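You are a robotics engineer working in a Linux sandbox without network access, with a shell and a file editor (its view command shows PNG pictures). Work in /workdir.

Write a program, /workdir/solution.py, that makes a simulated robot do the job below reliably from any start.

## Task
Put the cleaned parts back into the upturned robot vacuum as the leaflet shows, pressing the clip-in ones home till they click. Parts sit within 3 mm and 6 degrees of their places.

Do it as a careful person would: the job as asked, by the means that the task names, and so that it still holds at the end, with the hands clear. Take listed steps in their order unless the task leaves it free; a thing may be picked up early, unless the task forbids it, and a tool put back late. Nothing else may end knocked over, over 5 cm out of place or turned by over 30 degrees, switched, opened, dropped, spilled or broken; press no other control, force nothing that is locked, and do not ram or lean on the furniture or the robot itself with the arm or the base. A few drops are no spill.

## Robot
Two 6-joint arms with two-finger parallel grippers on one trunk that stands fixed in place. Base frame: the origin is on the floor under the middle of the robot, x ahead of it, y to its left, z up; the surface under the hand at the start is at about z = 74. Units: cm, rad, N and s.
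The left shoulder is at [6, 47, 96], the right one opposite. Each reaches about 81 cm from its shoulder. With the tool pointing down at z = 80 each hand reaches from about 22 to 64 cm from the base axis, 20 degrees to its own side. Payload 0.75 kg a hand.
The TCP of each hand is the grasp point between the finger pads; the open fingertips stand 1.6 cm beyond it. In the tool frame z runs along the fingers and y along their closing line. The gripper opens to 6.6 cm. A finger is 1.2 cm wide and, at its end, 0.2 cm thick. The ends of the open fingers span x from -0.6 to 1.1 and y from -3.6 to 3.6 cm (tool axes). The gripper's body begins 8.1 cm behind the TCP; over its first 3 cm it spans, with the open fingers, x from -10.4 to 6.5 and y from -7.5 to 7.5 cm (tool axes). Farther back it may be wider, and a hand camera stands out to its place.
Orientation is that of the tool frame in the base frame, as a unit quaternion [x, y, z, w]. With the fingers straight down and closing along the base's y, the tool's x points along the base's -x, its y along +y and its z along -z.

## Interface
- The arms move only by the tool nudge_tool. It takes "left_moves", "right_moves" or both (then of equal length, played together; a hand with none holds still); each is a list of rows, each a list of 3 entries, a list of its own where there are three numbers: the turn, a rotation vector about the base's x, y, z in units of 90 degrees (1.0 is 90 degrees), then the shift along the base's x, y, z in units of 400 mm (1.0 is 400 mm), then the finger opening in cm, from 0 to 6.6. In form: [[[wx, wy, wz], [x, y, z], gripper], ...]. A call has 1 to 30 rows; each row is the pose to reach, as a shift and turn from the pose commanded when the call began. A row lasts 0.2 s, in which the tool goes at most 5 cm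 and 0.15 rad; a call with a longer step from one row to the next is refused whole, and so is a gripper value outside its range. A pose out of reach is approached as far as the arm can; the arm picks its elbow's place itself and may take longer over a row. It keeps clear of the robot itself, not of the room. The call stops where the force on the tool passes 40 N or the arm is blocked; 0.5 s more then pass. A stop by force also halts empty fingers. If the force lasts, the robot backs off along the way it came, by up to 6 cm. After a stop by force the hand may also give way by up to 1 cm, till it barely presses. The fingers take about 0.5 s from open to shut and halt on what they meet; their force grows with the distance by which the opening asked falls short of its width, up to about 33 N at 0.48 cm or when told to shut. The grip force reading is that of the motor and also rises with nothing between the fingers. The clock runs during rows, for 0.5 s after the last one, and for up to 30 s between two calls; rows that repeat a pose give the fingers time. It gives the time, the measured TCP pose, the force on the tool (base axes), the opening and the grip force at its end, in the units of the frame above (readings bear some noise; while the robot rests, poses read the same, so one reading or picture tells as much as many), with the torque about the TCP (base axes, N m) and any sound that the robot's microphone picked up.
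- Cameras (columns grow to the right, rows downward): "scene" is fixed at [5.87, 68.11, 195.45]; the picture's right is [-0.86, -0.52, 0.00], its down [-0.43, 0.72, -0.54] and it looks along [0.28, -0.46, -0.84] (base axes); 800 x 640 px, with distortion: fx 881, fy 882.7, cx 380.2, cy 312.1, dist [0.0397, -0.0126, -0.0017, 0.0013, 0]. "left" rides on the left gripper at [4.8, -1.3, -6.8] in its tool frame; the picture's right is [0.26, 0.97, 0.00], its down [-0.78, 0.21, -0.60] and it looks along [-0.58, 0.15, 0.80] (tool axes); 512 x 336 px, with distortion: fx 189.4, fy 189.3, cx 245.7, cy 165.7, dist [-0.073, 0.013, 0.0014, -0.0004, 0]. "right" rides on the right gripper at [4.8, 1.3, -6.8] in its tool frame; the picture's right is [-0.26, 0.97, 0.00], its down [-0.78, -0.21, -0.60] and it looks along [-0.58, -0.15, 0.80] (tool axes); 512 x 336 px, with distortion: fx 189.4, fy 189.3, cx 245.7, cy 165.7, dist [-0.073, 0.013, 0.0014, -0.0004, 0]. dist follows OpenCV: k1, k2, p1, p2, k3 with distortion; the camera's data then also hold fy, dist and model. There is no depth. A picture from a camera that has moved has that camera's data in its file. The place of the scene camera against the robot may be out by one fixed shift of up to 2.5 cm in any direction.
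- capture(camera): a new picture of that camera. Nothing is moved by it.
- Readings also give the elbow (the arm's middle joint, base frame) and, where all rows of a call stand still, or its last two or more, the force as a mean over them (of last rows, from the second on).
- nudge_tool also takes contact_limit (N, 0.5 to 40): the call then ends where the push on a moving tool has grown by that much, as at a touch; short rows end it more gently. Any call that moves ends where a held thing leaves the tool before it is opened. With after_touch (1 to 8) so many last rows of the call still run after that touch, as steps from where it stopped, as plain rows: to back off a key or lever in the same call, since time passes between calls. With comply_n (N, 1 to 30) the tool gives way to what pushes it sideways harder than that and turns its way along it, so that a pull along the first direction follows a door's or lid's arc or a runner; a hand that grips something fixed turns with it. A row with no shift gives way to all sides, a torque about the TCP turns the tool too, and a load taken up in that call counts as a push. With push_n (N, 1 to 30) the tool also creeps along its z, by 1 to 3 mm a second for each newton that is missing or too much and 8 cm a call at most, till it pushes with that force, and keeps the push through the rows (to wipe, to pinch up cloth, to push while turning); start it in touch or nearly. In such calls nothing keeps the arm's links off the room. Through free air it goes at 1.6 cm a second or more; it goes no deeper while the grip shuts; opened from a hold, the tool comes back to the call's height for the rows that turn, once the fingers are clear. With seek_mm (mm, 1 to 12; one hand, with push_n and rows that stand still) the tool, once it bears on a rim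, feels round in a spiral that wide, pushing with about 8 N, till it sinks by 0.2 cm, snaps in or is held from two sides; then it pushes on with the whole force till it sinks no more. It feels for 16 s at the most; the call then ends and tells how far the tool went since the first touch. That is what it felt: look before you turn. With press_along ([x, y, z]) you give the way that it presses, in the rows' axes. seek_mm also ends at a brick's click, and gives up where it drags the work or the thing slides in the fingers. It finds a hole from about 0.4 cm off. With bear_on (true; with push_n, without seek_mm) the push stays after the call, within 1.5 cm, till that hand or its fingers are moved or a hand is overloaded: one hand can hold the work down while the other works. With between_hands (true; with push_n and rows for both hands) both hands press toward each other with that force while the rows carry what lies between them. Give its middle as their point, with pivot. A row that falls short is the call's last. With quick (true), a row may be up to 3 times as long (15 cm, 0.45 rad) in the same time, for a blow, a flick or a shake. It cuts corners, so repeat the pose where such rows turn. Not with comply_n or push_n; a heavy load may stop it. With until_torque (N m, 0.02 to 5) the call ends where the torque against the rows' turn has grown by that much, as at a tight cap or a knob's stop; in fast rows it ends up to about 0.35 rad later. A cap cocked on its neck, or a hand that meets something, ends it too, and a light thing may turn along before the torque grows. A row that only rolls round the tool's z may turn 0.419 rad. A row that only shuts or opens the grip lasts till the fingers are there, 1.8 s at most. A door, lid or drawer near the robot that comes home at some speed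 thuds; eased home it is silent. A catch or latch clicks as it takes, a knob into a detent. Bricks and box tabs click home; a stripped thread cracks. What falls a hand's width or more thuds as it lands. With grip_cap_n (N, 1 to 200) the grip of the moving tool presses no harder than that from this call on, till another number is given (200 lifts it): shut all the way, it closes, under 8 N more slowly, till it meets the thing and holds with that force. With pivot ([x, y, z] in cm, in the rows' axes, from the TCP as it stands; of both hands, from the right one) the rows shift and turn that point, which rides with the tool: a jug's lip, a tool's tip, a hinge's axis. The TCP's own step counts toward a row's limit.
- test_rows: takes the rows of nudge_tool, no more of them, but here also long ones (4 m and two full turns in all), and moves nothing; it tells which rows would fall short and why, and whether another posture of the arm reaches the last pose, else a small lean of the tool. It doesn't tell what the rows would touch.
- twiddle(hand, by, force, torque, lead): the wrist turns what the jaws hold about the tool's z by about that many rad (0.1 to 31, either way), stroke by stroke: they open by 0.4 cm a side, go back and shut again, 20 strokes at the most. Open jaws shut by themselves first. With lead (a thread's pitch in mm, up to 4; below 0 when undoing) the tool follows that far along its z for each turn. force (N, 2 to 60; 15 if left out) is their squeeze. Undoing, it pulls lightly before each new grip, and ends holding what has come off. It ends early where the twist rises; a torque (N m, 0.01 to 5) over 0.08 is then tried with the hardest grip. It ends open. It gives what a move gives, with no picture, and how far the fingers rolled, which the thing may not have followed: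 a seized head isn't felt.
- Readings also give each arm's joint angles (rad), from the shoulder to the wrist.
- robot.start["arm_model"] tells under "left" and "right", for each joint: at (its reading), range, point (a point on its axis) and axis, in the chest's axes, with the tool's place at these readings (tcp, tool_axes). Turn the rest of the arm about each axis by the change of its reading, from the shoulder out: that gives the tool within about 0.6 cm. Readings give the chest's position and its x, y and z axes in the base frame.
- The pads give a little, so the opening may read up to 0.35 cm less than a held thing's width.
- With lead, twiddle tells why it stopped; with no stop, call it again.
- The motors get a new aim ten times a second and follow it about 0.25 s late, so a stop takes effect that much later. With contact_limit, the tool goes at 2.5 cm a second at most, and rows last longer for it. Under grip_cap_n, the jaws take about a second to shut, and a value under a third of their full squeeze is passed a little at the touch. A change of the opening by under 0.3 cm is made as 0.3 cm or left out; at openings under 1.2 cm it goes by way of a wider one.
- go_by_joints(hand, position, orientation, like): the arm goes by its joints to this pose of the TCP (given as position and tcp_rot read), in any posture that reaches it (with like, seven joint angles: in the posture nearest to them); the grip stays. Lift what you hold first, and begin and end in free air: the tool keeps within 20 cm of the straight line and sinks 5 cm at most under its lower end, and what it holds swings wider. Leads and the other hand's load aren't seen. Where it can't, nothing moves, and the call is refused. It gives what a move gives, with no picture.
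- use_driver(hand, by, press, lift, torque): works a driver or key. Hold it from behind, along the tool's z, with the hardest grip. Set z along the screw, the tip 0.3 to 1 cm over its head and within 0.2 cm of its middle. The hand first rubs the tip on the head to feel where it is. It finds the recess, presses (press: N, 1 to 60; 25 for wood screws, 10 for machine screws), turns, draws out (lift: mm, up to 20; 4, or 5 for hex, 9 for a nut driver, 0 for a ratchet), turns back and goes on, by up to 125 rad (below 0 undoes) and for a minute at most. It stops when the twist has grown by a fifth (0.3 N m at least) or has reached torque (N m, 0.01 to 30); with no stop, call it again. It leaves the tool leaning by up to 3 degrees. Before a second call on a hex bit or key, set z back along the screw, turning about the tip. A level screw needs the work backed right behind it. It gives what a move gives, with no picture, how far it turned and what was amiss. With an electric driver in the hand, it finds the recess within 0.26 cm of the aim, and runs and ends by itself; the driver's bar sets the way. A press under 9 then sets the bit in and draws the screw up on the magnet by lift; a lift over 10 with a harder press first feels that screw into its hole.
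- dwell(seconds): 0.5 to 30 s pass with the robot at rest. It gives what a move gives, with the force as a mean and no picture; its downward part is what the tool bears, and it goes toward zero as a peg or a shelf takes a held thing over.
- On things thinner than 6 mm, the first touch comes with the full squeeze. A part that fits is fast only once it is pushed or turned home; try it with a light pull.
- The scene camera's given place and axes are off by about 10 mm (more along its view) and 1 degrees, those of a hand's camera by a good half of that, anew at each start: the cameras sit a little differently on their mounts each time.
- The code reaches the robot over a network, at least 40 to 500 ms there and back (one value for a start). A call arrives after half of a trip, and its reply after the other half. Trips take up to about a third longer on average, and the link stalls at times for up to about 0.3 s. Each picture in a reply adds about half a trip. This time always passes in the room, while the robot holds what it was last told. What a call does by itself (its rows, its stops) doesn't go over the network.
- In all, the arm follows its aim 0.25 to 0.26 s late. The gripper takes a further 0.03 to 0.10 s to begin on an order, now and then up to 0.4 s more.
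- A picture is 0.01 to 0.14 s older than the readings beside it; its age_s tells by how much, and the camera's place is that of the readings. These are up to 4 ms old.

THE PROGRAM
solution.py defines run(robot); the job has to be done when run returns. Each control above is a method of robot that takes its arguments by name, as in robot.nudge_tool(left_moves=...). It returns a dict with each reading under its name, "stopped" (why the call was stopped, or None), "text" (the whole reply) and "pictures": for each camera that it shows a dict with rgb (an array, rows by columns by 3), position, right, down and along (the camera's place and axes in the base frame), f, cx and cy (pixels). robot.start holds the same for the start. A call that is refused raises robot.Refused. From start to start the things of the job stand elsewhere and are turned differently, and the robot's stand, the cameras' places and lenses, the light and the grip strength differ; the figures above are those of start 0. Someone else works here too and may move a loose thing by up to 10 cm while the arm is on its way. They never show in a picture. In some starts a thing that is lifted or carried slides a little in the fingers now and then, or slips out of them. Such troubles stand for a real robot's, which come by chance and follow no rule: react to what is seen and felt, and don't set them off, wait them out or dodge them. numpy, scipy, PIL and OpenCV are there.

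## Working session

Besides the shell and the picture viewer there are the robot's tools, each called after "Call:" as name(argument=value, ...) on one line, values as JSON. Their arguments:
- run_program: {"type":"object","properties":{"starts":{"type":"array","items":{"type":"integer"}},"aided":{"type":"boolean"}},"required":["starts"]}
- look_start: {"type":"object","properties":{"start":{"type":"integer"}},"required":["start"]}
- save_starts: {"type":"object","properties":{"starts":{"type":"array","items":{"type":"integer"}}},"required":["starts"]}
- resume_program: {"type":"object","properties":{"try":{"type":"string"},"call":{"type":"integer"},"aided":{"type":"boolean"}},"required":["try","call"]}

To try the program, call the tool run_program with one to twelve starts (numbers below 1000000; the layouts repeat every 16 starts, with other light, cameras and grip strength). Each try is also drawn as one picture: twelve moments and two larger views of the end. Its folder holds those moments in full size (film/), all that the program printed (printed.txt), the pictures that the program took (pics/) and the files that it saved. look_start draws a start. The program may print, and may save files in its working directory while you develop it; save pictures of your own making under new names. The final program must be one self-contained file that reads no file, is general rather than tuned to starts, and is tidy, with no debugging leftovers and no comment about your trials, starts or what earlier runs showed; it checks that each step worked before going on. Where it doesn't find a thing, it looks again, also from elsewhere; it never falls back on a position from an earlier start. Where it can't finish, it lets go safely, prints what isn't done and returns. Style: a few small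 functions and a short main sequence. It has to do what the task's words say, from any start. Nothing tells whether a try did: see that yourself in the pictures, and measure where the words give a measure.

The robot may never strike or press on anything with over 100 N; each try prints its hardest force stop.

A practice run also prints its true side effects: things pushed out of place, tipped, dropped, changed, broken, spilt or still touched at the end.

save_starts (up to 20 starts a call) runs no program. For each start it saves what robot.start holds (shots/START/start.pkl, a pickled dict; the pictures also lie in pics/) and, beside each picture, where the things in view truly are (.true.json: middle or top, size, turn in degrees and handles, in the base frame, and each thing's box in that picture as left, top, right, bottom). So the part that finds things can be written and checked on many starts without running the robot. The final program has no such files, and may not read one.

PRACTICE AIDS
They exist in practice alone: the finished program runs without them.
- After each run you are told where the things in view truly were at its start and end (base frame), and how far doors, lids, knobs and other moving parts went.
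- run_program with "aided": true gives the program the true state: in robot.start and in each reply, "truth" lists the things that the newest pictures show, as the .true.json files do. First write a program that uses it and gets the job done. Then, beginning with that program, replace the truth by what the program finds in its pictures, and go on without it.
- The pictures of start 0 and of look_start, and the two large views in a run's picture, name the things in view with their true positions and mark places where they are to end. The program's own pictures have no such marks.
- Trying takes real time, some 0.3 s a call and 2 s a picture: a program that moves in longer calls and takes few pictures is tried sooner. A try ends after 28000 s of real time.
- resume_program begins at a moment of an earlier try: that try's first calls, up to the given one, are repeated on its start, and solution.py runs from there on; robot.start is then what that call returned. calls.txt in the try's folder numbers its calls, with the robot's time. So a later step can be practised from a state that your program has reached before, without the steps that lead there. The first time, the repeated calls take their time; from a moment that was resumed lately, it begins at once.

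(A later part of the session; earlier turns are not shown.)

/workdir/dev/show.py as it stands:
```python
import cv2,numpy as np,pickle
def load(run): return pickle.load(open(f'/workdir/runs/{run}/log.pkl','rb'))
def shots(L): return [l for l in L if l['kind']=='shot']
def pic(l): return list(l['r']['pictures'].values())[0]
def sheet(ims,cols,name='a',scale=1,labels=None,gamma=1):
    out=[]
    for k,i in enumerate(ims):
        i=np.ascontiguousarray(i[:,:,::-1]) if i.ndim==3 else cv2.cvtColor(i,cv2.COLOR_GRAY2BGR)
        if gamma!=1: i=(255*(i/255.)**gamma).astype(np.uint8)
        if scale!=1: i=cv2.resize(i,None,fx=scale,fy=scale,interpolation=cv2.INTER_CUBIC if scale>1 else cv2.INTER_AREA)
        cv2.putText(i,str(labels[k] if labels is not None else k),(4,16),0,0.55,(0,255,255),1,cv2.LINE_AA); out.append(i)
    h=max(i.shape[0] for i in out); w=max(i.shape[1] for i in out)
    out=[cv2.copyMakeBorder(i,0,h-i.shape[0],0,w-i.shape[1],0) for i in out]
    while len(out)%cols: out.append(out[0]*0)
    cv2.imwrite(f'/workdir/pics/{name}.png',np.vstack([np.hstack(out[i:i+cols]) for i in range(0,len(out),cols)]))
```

```bash
cd /workdir; cat src/h_arm.py src/g_plan.py
```

```text
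# ---------------------------------------------------------------- moving an arm

PLAY = np.radians([0.3, 0.6, 0.52, 0.15, 0.14, 0.2])    # friction lets a joint trail its command by about this much
STIFFNESS = np.array([43, 265, 227, 10, 50, 10]) * 100  # N cm for each radian
CRUISE = 87.5                                           # what a hand carries travels above this height
RANDOM = np.random.default_rng(0)
NOISE = RANDOM.normal(size=(1500, 3))


class Arm:
    """One arm with its camera. Its tool pose is the true one: the readings with the joints' zero errors added."""

    def __init__(self, robot, side):
        self.robot, self.side, self.opening, self.clicked, self.parked = robot, side, WIDE, False, False
        self.least_width = None     # while they hold a part, the fingers are at least this far apart
        self.zero, self.mount = np.zeros(6), nominal_mount(side)
        self.play, self.slack, self.way = PLAY.copy(), np.zeros(6), np.zeros(6)
        self.whites = [table_white(robot.start["pictures"][side]["rgb"])]
        self.read(robot.start)

    @property
    def tool(self):
        return forward(self.side, self.q + self.zero)

    @property
    def aim(self):
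        """The joint angles that are being commanded."""
        return self.q + self.slack

    def read(self, reply):
        self.counts = np.delete(reply[self.side + "_joint angles"], 2)
        self.q = inverse(self.side, pose(reply[self.side + "_position"], forward(self.side, self.counts)[:3, :3]), UPPER_ARM + FOREARM)
        self.stopped = reply.get("stopped")
        self.width, self.force = reply[self.side + "_gripper_width"], np.array(reply[self.side + "_ft_force"])

    def rows(self, begin, poses):
        return [[list(untwist(T @ inv(begin))[3:] / (np.pi / 2)), list((T - begin)[:3, 3] / 40), float(self.opening)] for T in poses]

    def send(self, poses, **options):
        """Command these poses, one a row. Tells whether all rows were run."""
        poses, self.parked = [forward(self.side, self.aim), *poses], False
        for first in range(0, len(poses) - 1, 20):
            try:
                reply = self.robot.nudge_tool(**{self.side + "_moves": self.rows(poses[first], poses[first + 1:first + 21])}, **options)
            except self.robot.Refused as refusal:
                raise Trouble(f"a move was refused: {refusal}") from None
            self.read(reply)
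            self.clicked |= any(sound in str(reply.get("heard")) for sound in ("snap", "click"))
            if self.least_width is not None and (self.width < self.least_width or "left the tool" in str(self.stopped)):
                self.slack, self.least_width = np.zeros(6), None
                raise Trouble("a part is no longer in the fingers")
            if self.stopped or any("out of reach" in key for key in reply):
                self.slack = np.zeros(6)
                return False
        return True

    def nudge(self, end, rows, **options):
        """Change the command in a straight line, and keep track of where each joint's command lies within its play."""
        before, start, begin = self.counts, self.q, forward(self.side, self.aim)
        change = untwist(inv(begin) @ end)
        if not self.send([begin @ twist(change * min(1, k / rows)) for k in range(1, rows + 2)], **options):
            return False
        moved = self.counts - before
        slack, sure, way = inverse(self.side, end, UPPER_ARM + FOREARM) - start - moved, np.abs(moved) > np.radians(0.13), np.sign(moved)
        turned = sure & (way == -self.way) & (np.abs(moved).max() < 0.04)
        self.play = np.clip(self.play + turned * 0.2 * (slack * way - self.play), 0.6 * PLAY, 1.6 * PLAY)
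        stuck = np.abs(slack) > self.play + np.radians(0.08)
        self.slack = np.where(sure, way * self.play, np.clip(slack, -self.play, self.play) - stuck * np.sign(slack) * np.radians(0.06))
        self.way = np.where(sure, way, self.way)
        return True

    def follow(self, stops, pace=3.0):
        """Go through these true joint angles, taking up each joint's play where it starts or turns back."""
        here, slack, path = self.q + self.zero, self.slack, [self.aim]
        for stop in stops:
            slack = np.where(np.abs(stop - here) > np.radians(0.05), np.sign(stop - here) * self.play, slack)
            begin, end, here = path[-1], stop - self.zero + slack, stop
            poses = forward(self.side, np.linspace(begin, end, 9))
            far, turn = np.max([apart(a, b) for a, b in zip(poses, poses[1:])], axis=0) * 8
            path += list(np.linspace(begin, end, 1 + int(np.ceil(max(far / pace, turn / (2.4 * pace), 1e-6))))[1:])
        if not self.send(forward(self.side, np.array(path[1:] + path[-1:]))):
            return False
        self.slack, self.way = slack, np.sign(slack)
        return True

    def slide(self, goal, pace=2.0):
        """Go to a pose nearby in a straight line."""
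        begin = self.tool
        n = 1 + int(apart(begin, goal)[0] / pace)
        return self.follow([inverse(self.side, begin @ twist(untwist(inv(begin) @ goal) * k / n)) for k in range(1, n + 1)], pace)

    def path_to(self, goal, load):
        """Joint angles on the way up, over and down to a pose."""
        points = np.r_[finger_points(self.opening), BODY, load]

        def lifted(T):
            return raised(T, max(0, CRUISE - apply(T, points)[:, 2].min()))

        def upward(T):
            return [raised(T, h) for h in np.linspace(0, (lifted(T) - T)[2, 3], 5)]

        ends = inverse(self.side, np.array([lifted(self.tool), lifted(goal)]), 58)
        over = [lifted(T) for T in forward(self.side, np.linspace(*ends, 2 + int(np.abs(ends[1] - ends[0]).max() / 0.22)))]
        poses = upward(self.tool)[1:] + over[1:-1] + upward(goal)[::-1]
        poses = [T for T, last in zip(poses, [self.tool] + poses) if sum(apart(T, last)) > 0.01]
        return [inverse(self.side, T, 58.3) for T in poses[:-1]] + [inverse(self.side, goal, 59.2)]

    def travel(self, goal, load=np.zeros((0, 3))):
        """Go to a pose over all that stands on the table. load holds points of what the hand carries, in the tool's frame."""
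        for _ in range(3):
            far, turn = apart(self.tool, goal)
            if self.slide(goal) if far < 4 and turn < 12 else self.follow(self.path_to(goal, load)):
                return
            if self.stopped:
                break
        raise Trouble(f"the {self.side} arm was stopped on its way")

    def shift(self, by, rows=1, **options):
        """Shift the commanded pose without turning it."""
        return self.nudge(pose(by) @ forward(self.side, self.aim), rows, **options)

    def command_for(self, move, point, scale):
        """The commanded shift that, given the joints' play, moves a point of the tool by so much."""
        J = jacobian(self.side, self.q + self.zero)
        joints = np.linalg.inv(J)[:, :3]
        J[:3] += np.cross(J[3:].T, self.tool[:3, :3] @ point).T
        scale, best = np.r_[scale, np.radians([1.5, 1.5, 0.6])], np.asarray(move)
        J, wanted = J / scale[:, None], np.r_[move, 0, 0, 0] / scale
        for spread in (0.5, 0.2, 0.06, 0.02):
            tries = np.r_[[best], best + spread * NOISE]
            pull = self.slack + tries @ joints.T
            slack = np.clip(pull, -self.play, self.play)
            doubt = 0.08 * (slack - self.slack) * (np.abs(slack) > 0.7 * self.play)
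            cost = (((pull - slack) @ J.T - wanted) ** 2).sum(1) + doubt ** 2 @ (J ** 2).sum(0) + ((tries - move) ** 2).sum(1)
            best = tries[cost.argmin()]
        return best

    def steer(self, move, point):
        """Move a point of the tool a little by a plain shift, which the arm makes finely."""
        return self.shift(self.command_for(move, point, np.array([0.045, 0.045, 0.1])))

    def approach(self, goal, points, within):
        """Bring these points of the tool's frame down to their places on a slant, so that no joint has to turn back.

        Commanded turns are coarse, so it may take a few goes till they are all within so far of their places."""
        slant, middle = Z + 0.3 * unit(np.cross(Z, goal[:3, 3] - SHOULDER[self.side])), np.mean(points, axis=0)

        def errors():
            return apply(goal, points) - apply(self.tool, points)

        for slack in within * np.array([1, 1.15, 1.35, 1.7, 2.3, 9]):
            self.follow([inverse(self.side, pose(k * slant) @ goal) for k in (2.9, 2.3, 1.7)], 1.0)
            askew, free = errors() - errors().mean(0), self.force[2]
            if np.abs(askew[:, :2]).max() > 0.8 * slack or np.abs(askew[:, 2]).max() > 2.5 * slack:
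                continue
            for _ in range(12):
                off = errors().mean(0)
                if self.force[2] > max(free, 2) + 6:
                    return
                if off[2] > 0.1 or (off[2] > -0.15 and np.abs(errors()[:, :2]).max() < slack):
                    break
                step = np.clip(-0.5 * off[2], 0.05, 0.4)
                if not self.steer(np.r_[off[:2] * min(1, 1.4 * step / max(-off[2], 0.01)), -step], middle):
                    break
            if np.abs(errors()[:, :2]).max() < slack:
                return

    def lower(self, goal, point=TIP * Z):
        """Lower a point of the tool to its place, or until something bears it. Tells how far above the place it is."""
        wound, free = 0.0, self.force[2]
        for _ in range(30):
            before = apply(self.tool, point)
            off = apply(goal, point) - before
            if off[2] > -0.06 or wound > 1.5 or (wound > 0.3 and self.force[2] > free + 3.5):
                break
            step = np.clip(-0.7 * off[2], 0.12, 0.35)
            if wound < 0.3:
                self.steer(np.r_[np.clip(off[:2], -0.12, 0.12), -step], point)
            else:
                self.shift(-step * Z)
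            sunk = (before - apply(self.tool, point))[2]
            wound = max(0.0, wound + step - sunk - 0.03) * (sunk < 0.8 * step)
            free += 0.4 * (self.force[2] - free) * (sunk > 0.6 * step)
        above = (apply(self.tool, point) - apply(goal, point))[2]
        if wound > 0.3:
            self.shift(min(wound, 0.6) * Z)
        return above

    def lean(self, force):
        """Change the command by as much as makes the soft joints push with this much more force."""
        J, begin = jacobian(self.side, self.q + self.zero), forward(self.side, self.aim)
        x = J @ (J[:3].T @ force / STIFFNESS)
        rows = 1 + int(np.linalg.norm(x[:3]) / 0.5 + np.linalg.norm(x[3:]) / 0.05)
        return self.nudge(pose(begin[:3, 3] + x[:3], twist(x)[:3, :3] @ begin[:3, :3]), rows)

    def grip(self, opening, rows=4, **options):
        self.opening = opening
        self.shift(np.zeros(3), rows - 1, **options)

    def look(self):
        data = self.robot.capture(camera=self.side)["pictures"][self.side]
        self.whites.append(table_white(data["rgb"]))
        picture = Picture(data, np.percentile(self.whites[:25], 65, axis=0), self.tool @ self.mount)
        picture.blocks = [(finger_lumps(self.width), self.tool, 0.1)]
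        return picture

    def facing(self, target, distance, roll=0, pitch=0, turn=0):
        """The tool pose that shows the target above the fingers, leaning against the arm's own plane."""
        way = np.asarray(target) - SHOULDER[self.side]
        T = spin(Z, np.degrees(np.arctan2(way[1], way[0]))) @ spin(X, roll) @ spin(Y, -pitch) @ DOWN @ spin(Z, turn)
        return pose(target - apply(T @ self.mount, distance * unit(np.array([0, -0.4, 1])))) @ T

    def park(self):
        if not self.parked:
            self.travel(pose((33, -48 * MIRROR[self.side], 99)) @ DOWN)
        self.parked = True


# ---------------------------------------------------------------- choosing grasps and routes

LIMITS = np.array([(-2.2, -1.6, 0.55, -1.7, 0.3, -2.9), (2.2, 1.18, 2.7, 1.7, 2.1, 2.9)])
EASY = np.array([(-1.8, -1.0, 1.0, -0.8, 0.7, -2.4), (1.8, 0.85, 2.4, 0.8, 1.8, 2.4)])
STAND = Shape().block((-40, 17.7), both(70), (60, 82.4))
for shoulder in SHOULDER.values():
    STAND.drum(pose(shoulder), 9.5, (-20, 0), 0, ANY)
HULL = Shape().drum(pose(), RADIUS + 0.7, (-DECK_HEIGHT, 0.05), 0, ANY)
BODY = np.r_[lattice((-0.5, 3.3), np.linspace(-7.4, 7.4, 5), (-8, -11)), lattice((-8.3, -4.5), (-3.3, 0, 3.3), (-8.3, -11)),
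             lattice((-10.4,), (-3, 0, 3), (-11, -14)), lattice((6.4,), (-3, 0, 3), (-7.5, -9)), lattice((4.8,), (-3, 0, 3), (-6.2,)),
             lattice((-4, 4), (-4, 4), (-15, -20))]


def finger_points(openings):
    cuts = [(TIP, -0.2, 0.85, 0.2), (0.9, -0.45, 1.0, 0.5), (0.1, -0.7, 1.15, 0.85), (-0.9, -1.05, 1.35, 1.3),
            (-2.4, -1.6, 1.8, 2.0), (-4, -2.2, 2.9, 2.3), (-6.5, -2.9, 2.9, 2.3)]
    shut = np.array([(x, k * (y + 1e-6), z) for z, x0, x1, thick in cuts for x in (x0, x1) for y in (0, thick) for k in (-1, 1)])
    return shut + np.multiply.outer(openings, np.sign(shut) * Y / 2)


def strain(side, T):
    """How awkward tool poses are for an arm and its camera; infinite where it can't take them."""
    q = inverse(side, T)
    over = np.maximum((q - EASY[1]) / (LIMITS[1] - EASY[1]), (q - EASY[0]) / (LIMITS[0] - EASY[0])).clip(0)
    tilt = np.degrees(np.arccos(np.clip(-T[..., 2, 2], -1, 1)))
    sight = np.degrees(np.arcsin(np.clip(T[..., 2, :3] @ unit(np.array([4.5, 0, -8.4])), -1, 1)))
    cost = 3 * (over ** 2).sum(-1) + (tilt / 40) ** 2 + (np.maximum(52 - sight, 0) / 25) ** 2
    lowest = T[..., 2, 3] + (T[..., 2, :3] @ BODY.T).min(-1)
    return np.where((over.max(-1) < 1) & (tilt < 58) & (lowest > TABLE + 0.5), cost, np.inf)


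def clearance(points, obstacles):
    """For each set of points, the least room to the table, the robot's stand and the obstacles (shape, place)."""
    room = np.minimum(points[..., 2] - TABLE, STAND.room(points))
    for shape, place in obstacles:
        local = apply(inv(place), points)
        near = np.linalg.norm(local, axis=-1) < shape.extent() + 3
        room[near] = np.minimum(room[near], shape.room(local[near]))
    return room.min(-1)


def crowding(tools, openings, obstacles):
    """A cost for the hand at these poses and on its way down to them; infinite where it would hit something."""
    fingers, body = ((points @ np.swapaxes(tools[:, :3, :3], 1, 2) + tools[:, None, :3, 3]) for points in (finger_points(openings), BODY))
    near = clearance(np.concatenate([fingers, fingers + 1.5 * Z, fingers + 3 * Z], 1), obstacles)
    far, stand = clearance(body, obstacles), np.minimum(STAND.room(fingers).min(1), STAND.room(body).min(1) - 0.8)
    return np.where((near < 0.03) | (far < 0.5), np.inf, 4 * (0.3 - near).clip(0) + 0.5 * (2 - far).clip(0) + 4 * (2 - stand).clip(0))


def reach_costs(kind, places):
    """For each place of the part (rows), the cost of holding it there with each arm and grasp (columns)."""
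    grasps, costs = np.array([grasp.tool for grasp in kind.grasps]), []
    for some in np.array_split(places, 1 + len(places) // 30):
        tools = some[:, None] @ grasps
        above = tools + (pose(5 * Z) - pose())
        costs.append(np.hstack([strain(side, tools) + np.where(np.isfinite(strain(side, above)), 0, np.inf) for side in SHOULDER]))
    return np.vstack(costs)


def plan_route(kind, start, goals, spots, obstacles, shunned=()):
    """The cheapest way to one of the goals, if need be with stops at spots: a list of (side, grasp, place to put it)."""
    holds = [(side, grasp) for side in SHOULDER for grasp in kind.grasps]
    places = [start, *goals, *spots]
    cost = reach_costs(kind, places) + [grasp.cost / 2 for _, grasp in holds]
    cost[0] += [3 * sum(side == s and apart(grasp.tool, g.tool)[1] < 20 for s, g in shunned) for side, grasp in holds]
    cost[1:1 + len(goals)] += [25 * grasp.rough for _, grasp in holds]
    checked = set()
    for _ in range(150):
        route = cheapest_route(cost, len(goals), 3 if spots else 1)
        fresh = {place for leg in route for place in leg[::2]} - checked
        if not fresh:
            return [(*holds[hold], places[to]) for _, hold, to in route]
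        for place in fresh:
            usable = np.flatnonzero(np.isfinite(cost[place]))
            grasps = [holds[hold][1] for hold in usable]
            openings = [grasp.release if 0 < place <= len(goals) else grasp.opening for grasp in grasps]
            tools = places[place] @ np.array([grasp.tool for grasp in grasps])
            cost[place, usable] += crowding(tools, openings, obstacles + [(kind.shape, places[place])])
        checked |= fresh
    return []


def cheapest_route(cost, goals, legs):
    """Legs (from, hold, to) from place 0 to one of the next so many places."""
    left, choices, route, at = np.r_[np.inf, np.zeros(goals), np.full(len(cost) - goals - 1, np.inf)], [], [], 0
    for _ in range(legs):
        onward = cost + left[:, None]
        total = cost + onward.min(0) + 5
        choices.append((total.min(1) < left, total.argmin(1), onward.argmin(0)))
        left = np.minimum(left, total.min(1))
    for better, hold, to in choices[::-1]:
        if better[at]:
            route.append((at, hold[at], to[hold[at]]))
            at = route[-1][2]
    return route
```

```bash
cd /workdir; cat dev/hooks.py dev/trace.py dev/inj.py dev/exp7.py; ls runs | tail -20; df -h /workdir | tail -1
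```

```text
# ======== dev hooks
import pickle, time
np.set_printoptions(precision=2, suppress=True, linewidth=200)
LOG = []
NCALL = [0]
def note(*a):
    _print('[%d]' % NCALL[0], *a, file=TRACE, flush=True)
TRACE = open('trace.txt', 'w'); _print = print
def print(*a, **k): note('!!', *a)
class Spy:
    def __init__(s, robot): s._r = robot
    def __getattr__(s, k):
        v = getattr(s._r, k)
        if k in ('start', 'Refused') or not callable(v): return v
        def call(**kw):
            r = v(**kw); NCALL[0] += 1
            keep = {a: b for a, b in r.items() if a not in ('pictures',)}
            if k == 'capture':
                d = dict(list(r['pictures'].values())[0]); d['png'] = cv2.imencode('.png', np.asarray(d.pop('rgb')))[1].tobytes(); keep['pic'] = d
            LOG.append(dict(n=NCALL[0], call=k, args=kw, r=keep)); return r
        return call
_look = Arm.look
def look(self):
    p = _look(self); LOG[-1].update(side=self.side, place=p.place.copy(), tool=self.tool, w=self.width, white=np.percentile(self.whites[:25], 65, axis=0)); p.n = NCALL[0]; return p
Arm.look = look
_send = Arm.send
def send(self, path, **o):
    ok = _send(self, path, **o); LOG[-1].update(side=self.side, q=self.q.copy(), tool=self.tool, slack=self.slack.copy()); return ok
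Arm.send = send
def save(): pickle.dump(LOG, open('log.pkl', 'wb'))


# ======== dev tracing
import traceback
def fmt(T): x=untwist(T); return ('%s %s'%(x[:3].round(2).tolist(),np.degrees(x[3:]).round(1).tolist())).replace(',','')
STATE={}
def truth_of(kind,near):
    for l in LOG[::-1]:
        c=[t for t in l['r'].get('truth',[]) if t['name'].split()[-1]==kind.name.split()[-1] and (t['name'].split()[0]==kind.name.split()[0] or 'filter' not in t['name'])]
        v=[t for t in l['r'].get('truth',[]) if t['name']=='robot vacuum']
        if c and v:
            D=pose(v[0]['centre'][:2]+[81.])@spin(Z,v[0]['yaw']); t=min(c,key=lambda t:np.linalg.norm(np.array(t['centre'])-near))
            return 'TRUE deck xy %s foot %.1f yaw %.0f tilt %s vac %s %s'%(apply(inv(D),t['centre'])[:2].round(1),t['foot_top_z'][0]-81,(t['yaw']-v[0]['yaw']+180)%360-180,t['tilt'],v[0]['centre'][:2],v[0]['yaw'])
        if l['call']=='capture': return ''
    return ''
def wrap(owner,name,after):
    f=globals()[name] if owner is None else getattr(owner,name)
    def g(*a,**k):
        n=NCALL[0]; r=f(*a,**k); msg=after(r,*a,**k)
        if msg: note(name,'n%d'%(NCALL[0]-n),' '.join(msg.split()))
        return r
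    if owner is None: globals()[name]=g
    else: setattr(owner,name,g)
def tiltof(T): return int(round(np.degrees(np.arccos(-T[2,2]))*(1 if T[2,0]>0 else -1)))
def snap(b): LOG[-1]['bench']=dict(deck=b.deck,home=b.home,bounds=b.bounds,parts=[(p.kind.name,p.place,p.seated) for p in b.parts],arms={s:(a.zero,a.mount) for s,a in b.arms.items()})
wrap(None,'drag',lambda r,b,part,by:'%s by %s %s'%(part.kind.name,by,truth_of(part.kind,part.last_seen)))
wrap(None,'rub',lambda r,b,step,part:'%s %s'%(part.kind.name,truth_of(part.kind,b.seat(step)[:3,3])))
wrap(None,'pull_vacuum',lambda r,b,step:'%.1f cm %.0f deg'%apart(b.home,b.deck))
wrap(None,'choose_route',lambda r,b,step,part,sh:snap(b) or 'NONE %s at %s'%(part.kind.name,part.place[:3,3]) if r is None else snap(b) or '%s %s w%.1f tilt %d/%d turn %s from %s to %s'%(step.kind.name,r[0],r[1].width,tiltof(part.place@r[1].tool),tiltof(r[2]@r[1].tool),r[3],part.place[:2,3].round(),r[2][:2,3].round()))
def lastcap(): return [l for l in LOG if l['call']=='capture'][-1]
def _chk(r,load,picture=None,hiders=(),margin=0):
    lastcap().setdefault('fits',[]).append((load.part.kind.name,r.place))
    return 'q%.2f w%.2f held %s'%(r.quality/load.part.kind.usual,load.arm.width,fmt(load.held@load.grasp.tool))
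wrap(Load,'check',_chk)
def _dk(r,b,p,step):
    lastcap().setdefault('fits',[]).append(('deck',r.place)); old=STATE.get('deck',b.deck); STATE['deck']=b.deck
    rel=''
    if b.load:
        rel='| rel '+fmt(inv(b.seat(step))@b.load.place@(spin(Z,180) if (inv(b.seat(step))@b.load.place)[0,0]<0 else np.eye(4)))+' '+truth_of(step.kind,b.load.place[:3,3]).split(' vac')[0]
    return 'q%.2f a%.0f d %s %s'%(r.quality,r.amount,untwist(inv(old)@b.deck)[:3].round(2),rel)
wrap(None,'find_deck_again',_dk)
def _fa(r,b,p,part):
    lastcap().setdefault('fits',[]).append((part.kind.name,part.place)); return None if r else 'NOT FOUND'
wrap(None,'find_again',_fa)
wrap(Arm,'lower',lambda r,a,goal,point=TIP*Z:'above %.2f off %s rot %s F %s'%(r,(apply(a.tool,point)-apply(goal,point))[:2],np.degrees(untwist(a.tool@inv(goal))[3:]).round(1),a.force))
wrap(Arm,'approach',lambda r,a,goal,pts,w:'%s rot %s'%((apply(a.tool,pts)-apply(goal,pts)).mean(0),np.degrees(untwist(a.tool@inv(goal))[3:]).round(1)))
wrap(Arm,'lean',lambda r,a,f:'%s tip %s F %s'%(f[2],apply(a.tool,TIP*Z),a.force))
def _in(r,b,step,part):
    if part.place is None: return 'LOST '+truth_of(step.kind,part.last_seen)
    lastcap().setdefault('fits',[]).append((part.kind.name,part.place)); return '%s %s %s'%(r,fmt(inv(b.seat(step,part.place))@part.place),truth_of(step.kind,part.place[:3,3]))
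wrap(None,'lies_in_bay',_in)
wrap(None,'press',lambda r,b,step,part:('HOME' if r else 'NOT HOME')+' clicked %s'%b.clicked)
wrap(None,'take_stock',lambda r,b,P:[p.kind.name for p in b.parts if p.place is None] and 'missing %s'%[p.kind.name for p in b.parts if p.place is None])
_send2=Arm.send
def send2(self,poses,**o):
    n=len(LOG); ok=_send2(self,poses,**o); r=LOG[-1]['r']
    if not ok: note('STOP',r['stopped'],[(k,v) for k,v in r.items() if 'reach' in k])
    for l in LOG[n:]:
        if 'heard' in l['r']: note('HEARD',l['r']['heard'],'F',self.force)
    return ok
Arm.send=send2
INJECTED=(); ASKEW=(23,)


# ======== dev run with injected slips
import os, resource
START=int(os.getcwd().split('start')[-1]); INJECT=START in INJECTED+ASKEW; RNG=np.random.default_rng(START); PLAN={}
_send3=Arm.send
def send3(self,poses,**o):
    if self.least_width is not None and PLAN.get('at') is not None:
        PLAN['at']-=1
        if PLAN['at']<0:
            PLAN['at']=None; poses=list(poses); k=int(RNG.integers(1,len(poses)+1)); _send3(self,poses[:k],**o)
            w,self.least_width=self.least_width,None; note('INJECT at',apply(inv(STATE['b'].deck),STATE['b'].load.place[:3,3]))
            self.grip(min(WIDE,self.width+2.5),3); self.least_width=w; self.grip(0,6)
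    return _send3(self,poses,**o)
Arm.send=send3
wrap(None,'locate',lambda r,b,part:None if part.on_table and not PLAN.get('was') else '%s at %s %s'%(part.kind.name,fmt(inv(b.deck)@part.place),truth_of(part.kind,part.place[:3,3]).split(' vac')[0]))
_insert=insert
def insert(bench,step,turn):
    if not PLAN.pop('askew',None): return _insert(bench,step,turn)
    load,arm=bench.load,bench.load.arm; off=np.r_[RNG.uniform(-0.15,0.15),RNG.choice([-1,1])*RNG.uniform(0.25,0.4),0]
    if step.kind is WHEEL: off=off[[1,0,2]]
    at=lambda h: load.tool_for(bench.seat(step)@pose(off+h*Z)@spin(Z,turn))
    arm.travel(at(step.rim+2.5),load.points); p=arm.look(); load.check(p); find_deck_again(bench,p,step)
    arm.approach(at(step.rim+0.5),apply(load.held,step.kind.corners[::2]),0.15); note('ASKEW',off); let_go(bench)
class Abort(Exception): pass
_survey=survey
def survey(bench):
    if bench.surveys and INJECT:
        p=STATE['p']; note('GIVE UP',p.kind.name,truth_of(p.kind,p.last_seen if p.last_seen is not None else np.zeros(3))); p.last_seen=None; raise Abort()
    _survey(bench)
def run(robot):
    robot=Spy(robot); bench=Bench([Arm(robot,s) for s in SHOULDER]); failed=[]; STATE['b']=bench
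    try:
        bench.deck=bench.home=calibrate(bench.arms.values()); note('deck',bench.deck[:3,3],heading(bench.deck))
        survey(bench); bench.mark_bounds()
        for step in STEPS:
            if step.within and not bench.holder(step).seated or NCALL[0]>1900: continue
            STATE['p']=next(p for p in bench.parts if p.kind is step.kind and not p.seated)
            if START in INJECTED: PLAN['at']=int(RNG.choice([1,1,2]))
            PLAN['askew']=START in ASKEW and step.kind not in (BRUSH,GUARD) and not (step.kind is WHEEL and step.seat[0,3]<0)
            try: do_step(bench,step)
            except (Trouble,Abort) as t:
                note('STEP FAILED',t); failed.append(step.kind.name)
                if not INJECT: break
                if step.kind is not CASSETTE: bench.parts.remove(STATE['p'])
        leave(bench,step)
    except Exception: note(traceback.format_exc()); failed.append('CRASH')
    finally: save(); note('END cpu',time.process_time(),'MB',resource.getrusage(0).ru_maxrss//1024); _print(failed)
015_start12
015_start15
015_start2
015_start4
015_start5
015_start6
015_start8
015_start9
016_start1
016_start3
016_start4
016_start6
016_start7
016_start8
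017_start10
017_start13
017_start17
017_start23
017_start24
017_start4
/dev/vda        252G  4.5G   77G   6% /
```

```bash
cd /workdir; cat dev/lib.py; cat src/b_vision.py | sed -n 1,284p
```

```text
"""dev: load the source modules into one namespace, plus log helpers"""
import glob,pickle,sys,os,time
for _f in sorted(glob.glob('/workdir/src/[a-z]_*.py')): exec(compile(open(_f).read(),_f,'exec'))
from show import *
from scipy.spatial.transform import Rotation
np.set_printoptions(precision=3,suppress=True,linewidth=200)
def reading_(r,side): return pose(r[side+'_position'],Rotation.from_quat(r[side+'_tcp_rot']).as_matrix())
def drawfit(p,shape,place,img=None,s=1,others=(),gamma=0.65):
    if img is None: img=cv2.resize((255*np.clip(p.rgb*0.75,0,1)**gamma).astype(np.uint8),None,fx=s,fy=s,interpolation=cv2.INTER_CUBIC)
    T,o=p.seen_from_camera(place,others); f=p.probe(shape,T,o,2)
    if f is None: return img
    w=nearest_edges(f,np.zeros(len(f['px'])),1.0)[1]
    for x,w,sh in zip(f['px'],w,f['share']):
        q=((x+0.5)*s-0.5).round().astype(int); cv2.circle(img,(int(q[0]),int(q[1])),0 if s<2.5 else 1,(0,255,0) if w>0.25*sh else (255,0,0),-1)
    return img
def cropfit(p,shape,place,size=250,others=(),half=None):
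    T=inv(p.place)@place; px=p.project(apply(T,shape.rows[:,:3])); px=px[p.inside(px,-30)]
    if len(px)==0: return np.zeros((size,size,3),np.uint8)
    c=(px.min(0)+px.max(0))/2; h=half or np.ptp(px,axis=0).max()*0.6+5; s=size/(2*h)
    M=np.array([[s,0,size/2-s*c[0]],[0,s,size/2-s*c[1]]]); img=cv2.warpAffine((255*np.clip(p.rgb*0.75,0,1)**0.65).astype(np.uint8),M,(size,size),flags=cv2.INTER_CUBIC)
    T,o=p.seen_from_camera(place,others); f=p.probe(shape,T,o,2)
    if f is None: return img
    w=nearest_edges(f,np.zeros(len(f['px'])),1.0)[1]
    for x,w,sh in zip(f['px'],w,f['share']):
        q=(M@np.r_[x,1]).round().astype(int); cv2.circle(img,(int(q[0]),int(q[1])),1,(0,255,0) if w>0.25*sh else (255,0,0),-1)
    return img
KN={'battery pack':BATTERY,'battery cover':COVER,'roller guard':GUARD,'dust cassette':CASSETTE,'foam filter':FOAM,'pleated filter':PLEATED,'cassette lid':LID,'side brush':BRUSH,'swivel caster':CASTER,'drive wheel unit':WHEEL}
def logpic(l):
    d=dict(l['r']['pic']); d['rgb']=cv2.imdecode(np.frombuffer(d['png'],np.uint8),1)
    p=Picture(d,l['white'],l['place']); p.blocks=[(finger_lumps(l['w']),l['tool'],0.1)]; p.n=l['n']; p.raw=d['rgb']; p.tool=l['tool']; p.truth=l['r'].get('truth',[]); return p
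def logpics(run,a=0,b=10**9): return [logpic(l) for l in load(run) if l['call']=='capture' and 'place' in l and a<=l['n']<=b]
class FakeArm:
    def __init__(s,side): s.side=side
_B=Bench
def Bench(arms,deck):
    b=_B(arms); b.deck=b.home=deck; return b
def bench_at(L,n):
    s=[x['bench'] for x in L if 'bench' in x and x['n']<=n][-1]; b=Bench([FakeArm('left'),FakeArm('right')],s['deck']); b.bounds=s.get('bounds')
    for p,(nm,T,seated) in zip(b.parts,s['parts']): p.place,p.seated=T,seated
    for a in b.arms.values(): a.parked=False
    return b
KINDS={k.name:k for k in globals().copy().values() if isinstance(k,Kind)}
def overlay(run,ns,cols=2,s=1.5,name='a',L=None,draw=True):
    L=L or load(run); ims=[]; lab=[]
    for l in L:
        if l['n'] in ns and l['call']=='capture' and 'place' in l:
            p=logpic(l); img=drawfit(p,Shape().ring(pose(),.01,0,0,MARK,ANY),pose((0,0,-999)),s=s); fits=l.get('fits',[]) if draw else []
            for nm,T in fits:
                oth=[(KINDS[n].shape,U,0.1) for n,U in fits if n!='deck'] if nm=='deck' else []
                img=drawfit(p,DECK if nm=='deck' else KINDS[nm].shape,T,img,s=s,others=oth)
            ims.append(img); lab.append(l['n'])
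    sheet(ims,cols,name,labels=lab)
def moves(run,a,b,L=None):
    L=L or load(run); prev=None
    for l in L:
        if not a-1<=l['n']<=b or l['call']!='nudge_tool' or 'tool' not in l: continue
        s=l['side']; r=l['r']; tip=apply(l['tool'],TIP*Z); mv=np.array(l['args'][s+'_moves'][-1][1])*40; c=np.delete(r[s+'_joint angles'],2)
        if prev is not None: print(l['n'],len(l['args'][s+'_moves']),'cmd',mv.round(2),'mv',(tip-prev[0]).round(2),'tip',tip.round(2),'dq',np.degrees(c-prev[1]).round(1),'F',r[s+'_ft_force'])
        prev=tip,c


# ---------------------------------------------------------------- edge models

SOLID, ROUND, MARK = range(3)   # a corner of a body, a mere outline, a line drawn on a face
BLACK, DARK, HOLLOW, PALE, WHITE, ANY, BLUE, STEEL, SLATE, TEAL, GREEN, YELLOW, ORANGE, RED = range(14)
# Least and most brightness against the table, hue, saturation, and whether it is brighter than what lies around it.
TONES = np.array([
    (0, 0.25, 185, 0, -1), (0, 0.45, 185, 0, -1), (0, 0.6, 185, 0, -1), (0.3, 1.5, 185, 0, 0), (0.35, 1.6, 185, 0, 1),
    (0, 9, 0, -1, 0), (0.1, 0.9, 192, 0.28, 0), (0.1, 0.95, 175, 0.16, 0), (0.1, 1.1, 175, 0.1, 0),
    (0.1, 0.9, 148, 0.19, 0), (0.1, 0.9, 79, 0.26, 0), (0.15, 1.1, 18, 0.3, 0), (0.15, 1, 352.5, 0.35, 0), (0.1, 0.9, 331.5, 0.44, 0)])


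class Shape:
    """Points along a body's edges, and the convex lumps (sets of planes) that it is made of."""

    def __init__(self, step=0.25):
        self.step, self.rows, self.lumps = step, np.zeros((0, 16)), []

    def add(self, points, along, n1, n2, radius, kind, tone, gap):
        """A row holds a point, the edge's direction, its two faces' normals, its rounding, kind, tone and spacing."""
        columns = [np.broadcast_to(c, points.shape) for c in (points, along, n1, n2)]
        self.rows = np.vstack([self.rows, np.hstack(columns + [np.tile([radius, kind, tone, gap], (len(points), 1))])])
        return self

    def count(self, length, least):
        return max(least, round(length / self.step))

    def line(self, a, b, n1, n2, radius, kind, tone):
        a, b = np.array(a, float), np.array(b, float)
        length = np.linalg.norm(b - a)
        trim = min(0.12, length / 4)
        n = self.count(length - 2 * trim, 1)
        s = trim + (length - 2 * trim) * (np.arange(n)[:, None] + 0.5) / n
        return self.add(a + unit(b - a) * s, unit(b - a), n1, n2, radius, kind, tone, length / n)

    def ring(self, frame, size, z, radius, kind, tone, face=1):
        n = self.count(2 * np.pi * size, 12)
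        a = 2 * np.pi * np.arange(n)[:, None] / n
        u, v, w = frame[:3, :3].T
        out = np.cos(a) * u + np.sin(a) * v
        return self.add(frame[:3, 3] + out * (size - radius) + w * (z - face * radius), np.cross(w, out),
                        face * w, out, radius, kind, tone, 2 * np.pi * size / n)

    def patch(self, x, y, z, tone, frame=pose()):
        for k, (u, v) in enumerate(((x, y), (y, x))):
            for side in (0, 1):
                a = np.full((2, 3), float(z))
                a[:, k], a[:, 1 - k] = u, v[side]
                self.line(*apply(frame, a), frame[:3, 2], frame[:3, 1 - k] * (2 * side - 1), 0, MARK, tone)
        return self

    def box(self, x, y, z, radius, tone, kind=SOLID):
        core = np.array([x, y, z], float) + [radius, -radius]
        for k, si, sj in np.ndindex(3, 2, 2):
            i, j, a = (k + 1) % 3, (k + 2) % 3, np.zeros((2, 3))
            a[:, k], a[:, i], a[:, j] = core[k], core[i, si], core[j, sj]
            self.line(*a, np.eye(3)[i] * (2 * si - 1), np.eye(3)[j] * (2 * sj - 1), radius, kind, tone)
        return self.block(x, y, z, 0.03 + 0.3 * radius)

    def drum(self, frame, size, z, radius, tone, rims=(0, 1)):
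        u, v, w = frame[:3, :3].T
        for end in rims:
            self.ring(frame, size, z[end], radius, SOLID, tone, 2 * end - 1)
        for n1, n2 in ((u, v), (v, -u), (-u, -v), (-v, u)):
            self.line(frame[:3, 3] + w * (z[0] + radius), frame[:3, 3] + w * (z[1] - radius), n1, n2, size, ROUND, tone)
        a = np.arange(12)[:, None] * np.pi / 6
        normals = np.r_[np.cos(a) * u + np.sin(a) * v, [-w, w]]
        far = np.r_[[0.965 * size] * 12, -z[0], z[1]] - 0.03 - 0.3 * radius
        self.lumps.append(np.c_[normals, far + normals @ frame[:3, 3]])
        return self

    def block(self, x, y, z, shrink=0.0):
        ends = np.array([x, y, z], float)
        self.lumps.append(np.c_[np.r_[-np.eye(3), np.eye(3)], np.r_[-ends[:, 0], ends[:, 1]] - shrink])
        return self

    def hull(self, points, shrink=0.0):
        planes = np.unique(ConvexHull(points).equations.round(5), axis=0)
        self.lumps.append(np.c_[planes[:, :3], -planes[:, 3] - shrink])
        return self

    def facets(self, points, tone):
        hull = ConvexHull(points)
        normals = hull.equations[:, :3]
        for (i, k), j in np.ndenumerate(hull.neighbors):
            if j > i and normals[i] @ normals[j] < 0.999:
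                self.line(*points[np.delete(hull.simplices[i], k)], normals[i], normals[j], 0, ROUND, tone)
        return self.hull(points, 0.03)

    def hides(self, eye, points, margin=0.0):
        hidden, rays = np.zeros(len(points), bool), points - eye
        for planes in self.lumps:
            room = (planes[:, 3] + margin - planes[:, :3] @ eye)[:, None]
            rate = planes[:, :3] @ rays.T
            t = room / np.where(np.abs(rate) < 1e-9, 1e-9, rate)
            hidden |= np.where(rate < 0, t, 0).max(0) < np.where(rate >= 0, t, 1).min(0)
        return hidden

    def room(self, points):
        """About how far the points lie outside the body."""
        return np.min([(points @ planes[:, :3].T - planes[:, 3]).max(-1) for planes in self.lumps], axis=0)

    def extent(self):
        return np.linalg.norm(self.rows[:, :3], axis=1).max() + 1 if len(self.rows) else np.inf

    def outline(self, T, others=()):
        """Rows seen by a camera that has the body at T; for every row its point, outward way and whether it is outline."""
        p, along, n1, n2 = self.rows[:, :12].reshape(-1, 4, 3).transpose(1, 0, 2)
        radius, kind = self.rows[:, 12], self.rows[:, 13]
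        eye = inv(T)[:3, 3]
        view = unit(p - eye)
        f1, f2 = (n1 * view).sum(1) < 0, (n2 * view).sum(1) < 0
        out = np.cross(along, p - eye)
        grown = radius / np.sqrt(np.clip(1 - radius ** 2 / ((out ** 2).sum(1) + 1e-9), 0.3, 1))
        out = unit(out) * np.where((out * np.where((kind == MARK)[:, None], n2, n1 + n2)).sum(1) < 0, -1, 1)[:, None]
        rim = (f1 != f2) & (kind != MARK)
        at = p + np.where(rim[:, None], out * grown[:, None], unit(n1 + n2) * radius[:, None])
        seen = np.where(kind == MARK, (n1 * view).sum(1) < -0.15, rim | (f1 & f2 & (kind == SOLID)))
        seen = np.flatnonzero(seen & (apply(T, at)[:, 2] > 1.5))
        seen = seen[~self.hides(eye, at[seen])]
        for other, place, margin in others:
            to = inv(place)
            seen = seen[~other.hides(to[:3, 3], apply(to @ T, at[seen]), margin)]
        return seen, at, out, rim | (kind == MARK)


def likeness(rgb, tone, lenient=1.0):
    """How well colours match a tone (0 to 1), and how strongly they show it."""
    least, most, hue, full, bright = tone
    total = rgb.sum(-1) + 0.05
    u, v = (rgb[..., 0] - rgb[..., 2]) / total, (2 * rgb[..., 1] - rgb[..., 0] - rgb[..., 2]) / total / 1.732
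    along = u * np.cos(np.radians(hue)) + v * np.sin(np.radians(hue))
    across = v * np.cos(np.radians(hue)) - u * np.sin(np.radians(hue))
    coloured = ((along - np.clip(along, 0.62 * full / lenient, 1.5 * full * max(1, lenient - 0.3))) / (0.15 * full + 1e-6)) ** 2
    coloured += (across / (0.012 + 0.07 * np.abs(along)) / lenient) ** 2
    grey = np.maximum(np.hypot(along - 0.02, across) - 0.03, 0) ** 2 / (0.03 * lenient ** 2) ** 2
    off = (total / 3 - np.clip(total / 3, least, most)) ** 2 / 0.1 ** 2 + np.where(full > 0, coloured, grey * (full == 0))
    return np.exp(-0.5 * off), np.where(full > 0, along, bright * total / 3)


def table_white(rgb):
    """The colour of the table, taken as the bright end of the picture's greys."""
    px = np.float32(rgb[::3, ::3].reshape(-1, 3))
    px = px[np.ptp(px, axis=1) < 0.22 * px.max(1)]
    level = px.mean(1)
    low, high = np.percentile(level, [80, 97])
    return np.median(px[(level >= low) & (level <= high)], axis=0)


class Picture:
    """A picture in units of the table's white, with the camera's place and the things that block its view."""

    def __init__(self, data, white, place=None):
        self.f, self.c = np.array([data["f"], data.get("fy", data["f"])]), np.array([data["cx"], data["cy"]])
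        self.dist, self.place, self.blocks, self.maps = np.array(data.get("dist", np.zeros(5))), place, [], {}
        if place is None:
            u, _, v = np.linalg.svd(np.array([data["right"], data["down"], data["along"]]).T)
            self.place = pose(data["position"], u @ v)
        self.rgb = cv2.GaussianBlur(np.float32(data["rgb"]), (0, 0), 0.7) / np.float32(white)

    def project(self, points):
        xy = points[..., :2] / np.maximum(points[..., 2:], 0.3)
        x, y = xy[..., 0], xy[..., 1]
        r2 = np.minimum(x * x + y * y, 3.5)
        k1, k2, p1, p2, k3 = self.dist
        xy = xy * (1 + r2 * (k1 + r2 * (k2 + r2 * k3)))[..., None]
        xy += np.stack([2 * p1 * x * y + p2 * (r2 + 2 * x * x), p1 * (r2 + 2 * y * y) + 2 * p2 * x * y], -1)
        return xy * self.f + self.c

    def inside(self, px, border=3):
        return np.all((px > border) & (px < np.array(self.rgb.shape[1::-1]) - 1 - border), axis=-1)

    def sample(self, px):
        return cv2.remap(self.rgb, np.float32(px), None, cv2.INTER_LINEAR, borderMode=cv2.BORDER_REPLICATE)

    def seen_from_camera(self, place, others):
        to = inv(self.place)
        return to @ place, [(shape, to @ T, margin) for shape, T, margin in [*self.blocks, *others]]

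    def probe(self, shape, T, others, reach):
        """Look for each edge point along its normal: places (pixels), their scores, and how the pose moves them."""
        seen, at, out, rim = shape.outline(T, others)
        px = self.project(apply(T, at[seen]))
        seen, px = seen[self.inside(px)], px[self.inside(px)]
        if len(seen) < 6:
            return None
        at, out, rim, rows = at[seen], out[seen], rim[seen], shape.rows[seen]
        along = self.project(apply(T, at + 0.01 * rows[:, 3:6])) - px
        share = np.minimum(1, np.linalg.norm(along, axis=1) * 25 * rows[:, 15]) * np.where(rim, 1, 0.3)
        along = unit(along)
        normal = along[:, ::-1] * [1, -1]
        normal *= np.sign(((self.project(apply(T, at + 0.01 * out)) - px) * normal).sum(1))[:, None]
        offsets = np.arange(-reach - 2, reach + 3)
        grid = px[:, None] + offsets[:, None] * normal[:, None]
        rgb = sum(self.sample(grid + k * along[:, None]) for k in (-1.3, 0, 1.3)) / 3
        jump = np.linalg.norm(rgb[:, 2:] - rgb[:, :-2], axis=2)
        a, b, c = jump[:, :-2], jump[:, 1:-1], jump[:, 2:]
        where = offsets[2:-2] + np.clip(0.5 * (a - c) / np.minimum(a - 2 * b + c, -1e-6), -0.5, 0.5)
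        inner, outer = rgb[:, :-4], rgb[:, 4:]
        contrast = b / (0.1 + (inner + outer).mean(2) / 2)
        score = (b >= a) * (b > c) * contrast ** 2 / (contrast ** 2 + 0.15 ** 2) * self.inside(grid[:, 2:-2], 1)
        tone = TONES[rows[:, 14].astype(int)].T[:, :, None]
        (own, strong), (beyond, weak) = likeness(inner, tone, 1.7), likeness(outer, tone, 1.7)
        score *= own * np.where(rim[:, None], np.where(strong >= weak, 1, 0.15), 0.8 * beyond)
        slope = np.stack([((self.project(apply(T, at + 0.001 * e)) - px) * normal).sum(1) for e in np.eye(3)], 1) * 1000
        return dict(J=np.c_[slope, np.cross(at, slope)], where=where, score=score, share=share, seen=seen, px=px, normal=normal)

    def fit(self, shape, expected, info, others=(), reaches=(10, 5, 3, 2), start=None):
        """Pull a shape onto the picture's edges, held by the prior (expected, info)."""
        T0, others = self.seen_from_camera(expected, others)
        T = T0 if start is None else inv(self.place) @ start
        for reach in reaches:
            found = self.probe(shape, T, others, reach)
            if found is None:
                return Fit(expected, 0.0, 0.0, np.zeros((6, 6)))
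            J, x, off = found["J"], np.zeros(6), untwist(inv(T0) @ T)
            for width in np.array([0.6, 0.45, 0.35, 0.3]) * reach + 0.2:
                where, weight = nearest_edges(found, J @ x, width)
                H = 2 * (J.T * weight) @ J
                x = np.linalg.solve(H + info, 2 * (J.T * weight) @ where - info @ off)
            T = T @ twist(x)
        amount = found["share"].sum()
        return Fit(self.place @ T, nearest_edges(found, J @ x, 1.0)[1].sum() / amount, amount, H)

    def edge_maps(self, spread):
        """For eight directions, how near each pixel is to an edge that runs that way."""
        if spread not in self.maps:
            gx, gy = (cv2.Sobel(self.rgb, cv2.CV_32F, i, 1 - i, scale=0.25) for i in (1, 0))
            level = 0.1 + cv2.blur(self.rgb, (5, 5)).mean(2)
            slopes = [np.linalg.norm(gx * np.cos(a) + gy * np.sin(a), axis=2) / level for a in np.arange(8) * np.pi / 8]
            edges = [np.float32(np.maximum(slopes[k] - 2 * slopes[k - 4], 0)) ** 2 for k in range(8)]
            edges = [cv2.dilate(e / (e + 0.12 ** 2), np.ones((spread, spread))) for e in edges]
            self.maps[spread] = np.float16([cv2.GaussianBlur(e, (0, 0), spread / 2.5) for e in edges])
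        return self.maps[spread]

    def sweep(self, shape, place, shifts, spread, others=()):
        """How well the shape's outline meets edges at each of these shifts (in its own axes)."""
        T, others = self.seen_from_camera(place, others)
        seen, at, _, rim = shape.outline(T, others)
        seen = seen[rim[seen] & self.inside(self.project(apply(T, at[seen])))]
        seen = seen[::max(1, len(seen) // 120)]
        if len(seen) < 6:
            return np.zeros(len(shifts))
        points, maps = apply(T, at[seen]), self.edge_maps(spread)
        way = self.project(apply(T, at[seen] + 0.01 * shape.rows[seen, 3:6])) - self.project(points)
        bins = np.round(np.arctan2(way[:, 0], -way[:, 1]) * 8 / np.pi).astype(int) % 8
        px = np.round(self.project(points + (shifts @ T[:3, :3].T)[:, None])).astype(int)
        return maps[bins, px[..., 1].clip(0, maps.shape[1] - 1), px[..., 0].clip(0, maps.shape[2] - 1)].mean(1, float)

    def search(self, shape, place, info, span, turns, others=(), tries=3):
        """Fit a shape that may lie up to span cm to the side of the given place, and be turned by any of these turns."""
        pixel = np.linalg.norm(place[:3, 3] - self.place[:3, 3]) / self.f[0]
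        grid = steps(np.ceil(span / 3 / pixel) * 3 * pixel, 3 * pixel)
        shifts, starts = lattice(grid, grid, [0]), []
        for turn in turns:
            T = turned(place, turn, (shape.rows[:, :3].min(0) + shape.rows[:, :3].max(0)) / 2)
            score = self.sweep(shape, T, shifts @ T[:3, :3], 5, others)
            starts.append((score.max(), pose(shifts[score.argmax()]) @ T))
        starts = [T for _, T in sorted(starts, key=lambda s: -s[0])[:tries]]
        return max((self.fit(shape, T, info, others, (8, 5, 3, 2)) for T in starts), key=lambda fit: fit.quality)

    def shows(self, points, others=()):
        """Which of these points of the room are in the picture and not hidden, and their pixels."""
        local = apply(inv(self.place), points)
        px = self.project(local)
        seen = self.inside(px) & (local[:, 2] > 0.55 * np.linalg.norm(local, axis=1))
        for shape, place, margin in [*self.blocks, *others]:
            to = inv(place)
            seen[seen] = ~shape.hides(apply(to, self.place[:3, 3]), apply(to, points[seen]), margin)
        return seen, px


class Fit:
    """A pose, the share of the visible edges that agree with it, their amount, and the information they give."""

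    def __init__(self, place, quality, amount, info):
        self.place, self.quality, self.amount, self.info = place, quality, amount, info


def nearest_edges(found, guess, width):
    weight = found["score"] * np.exp(-0.5 * ((found["where"] - guess[:, None]) / width) ** 2)
    best = weight.argmax(1)[:, None]
    return np.take_along_axis(found["where"], best, 1)[:, 0], np.take_along_axis(weight, best, 1)[:, 0] * found["share"]
```

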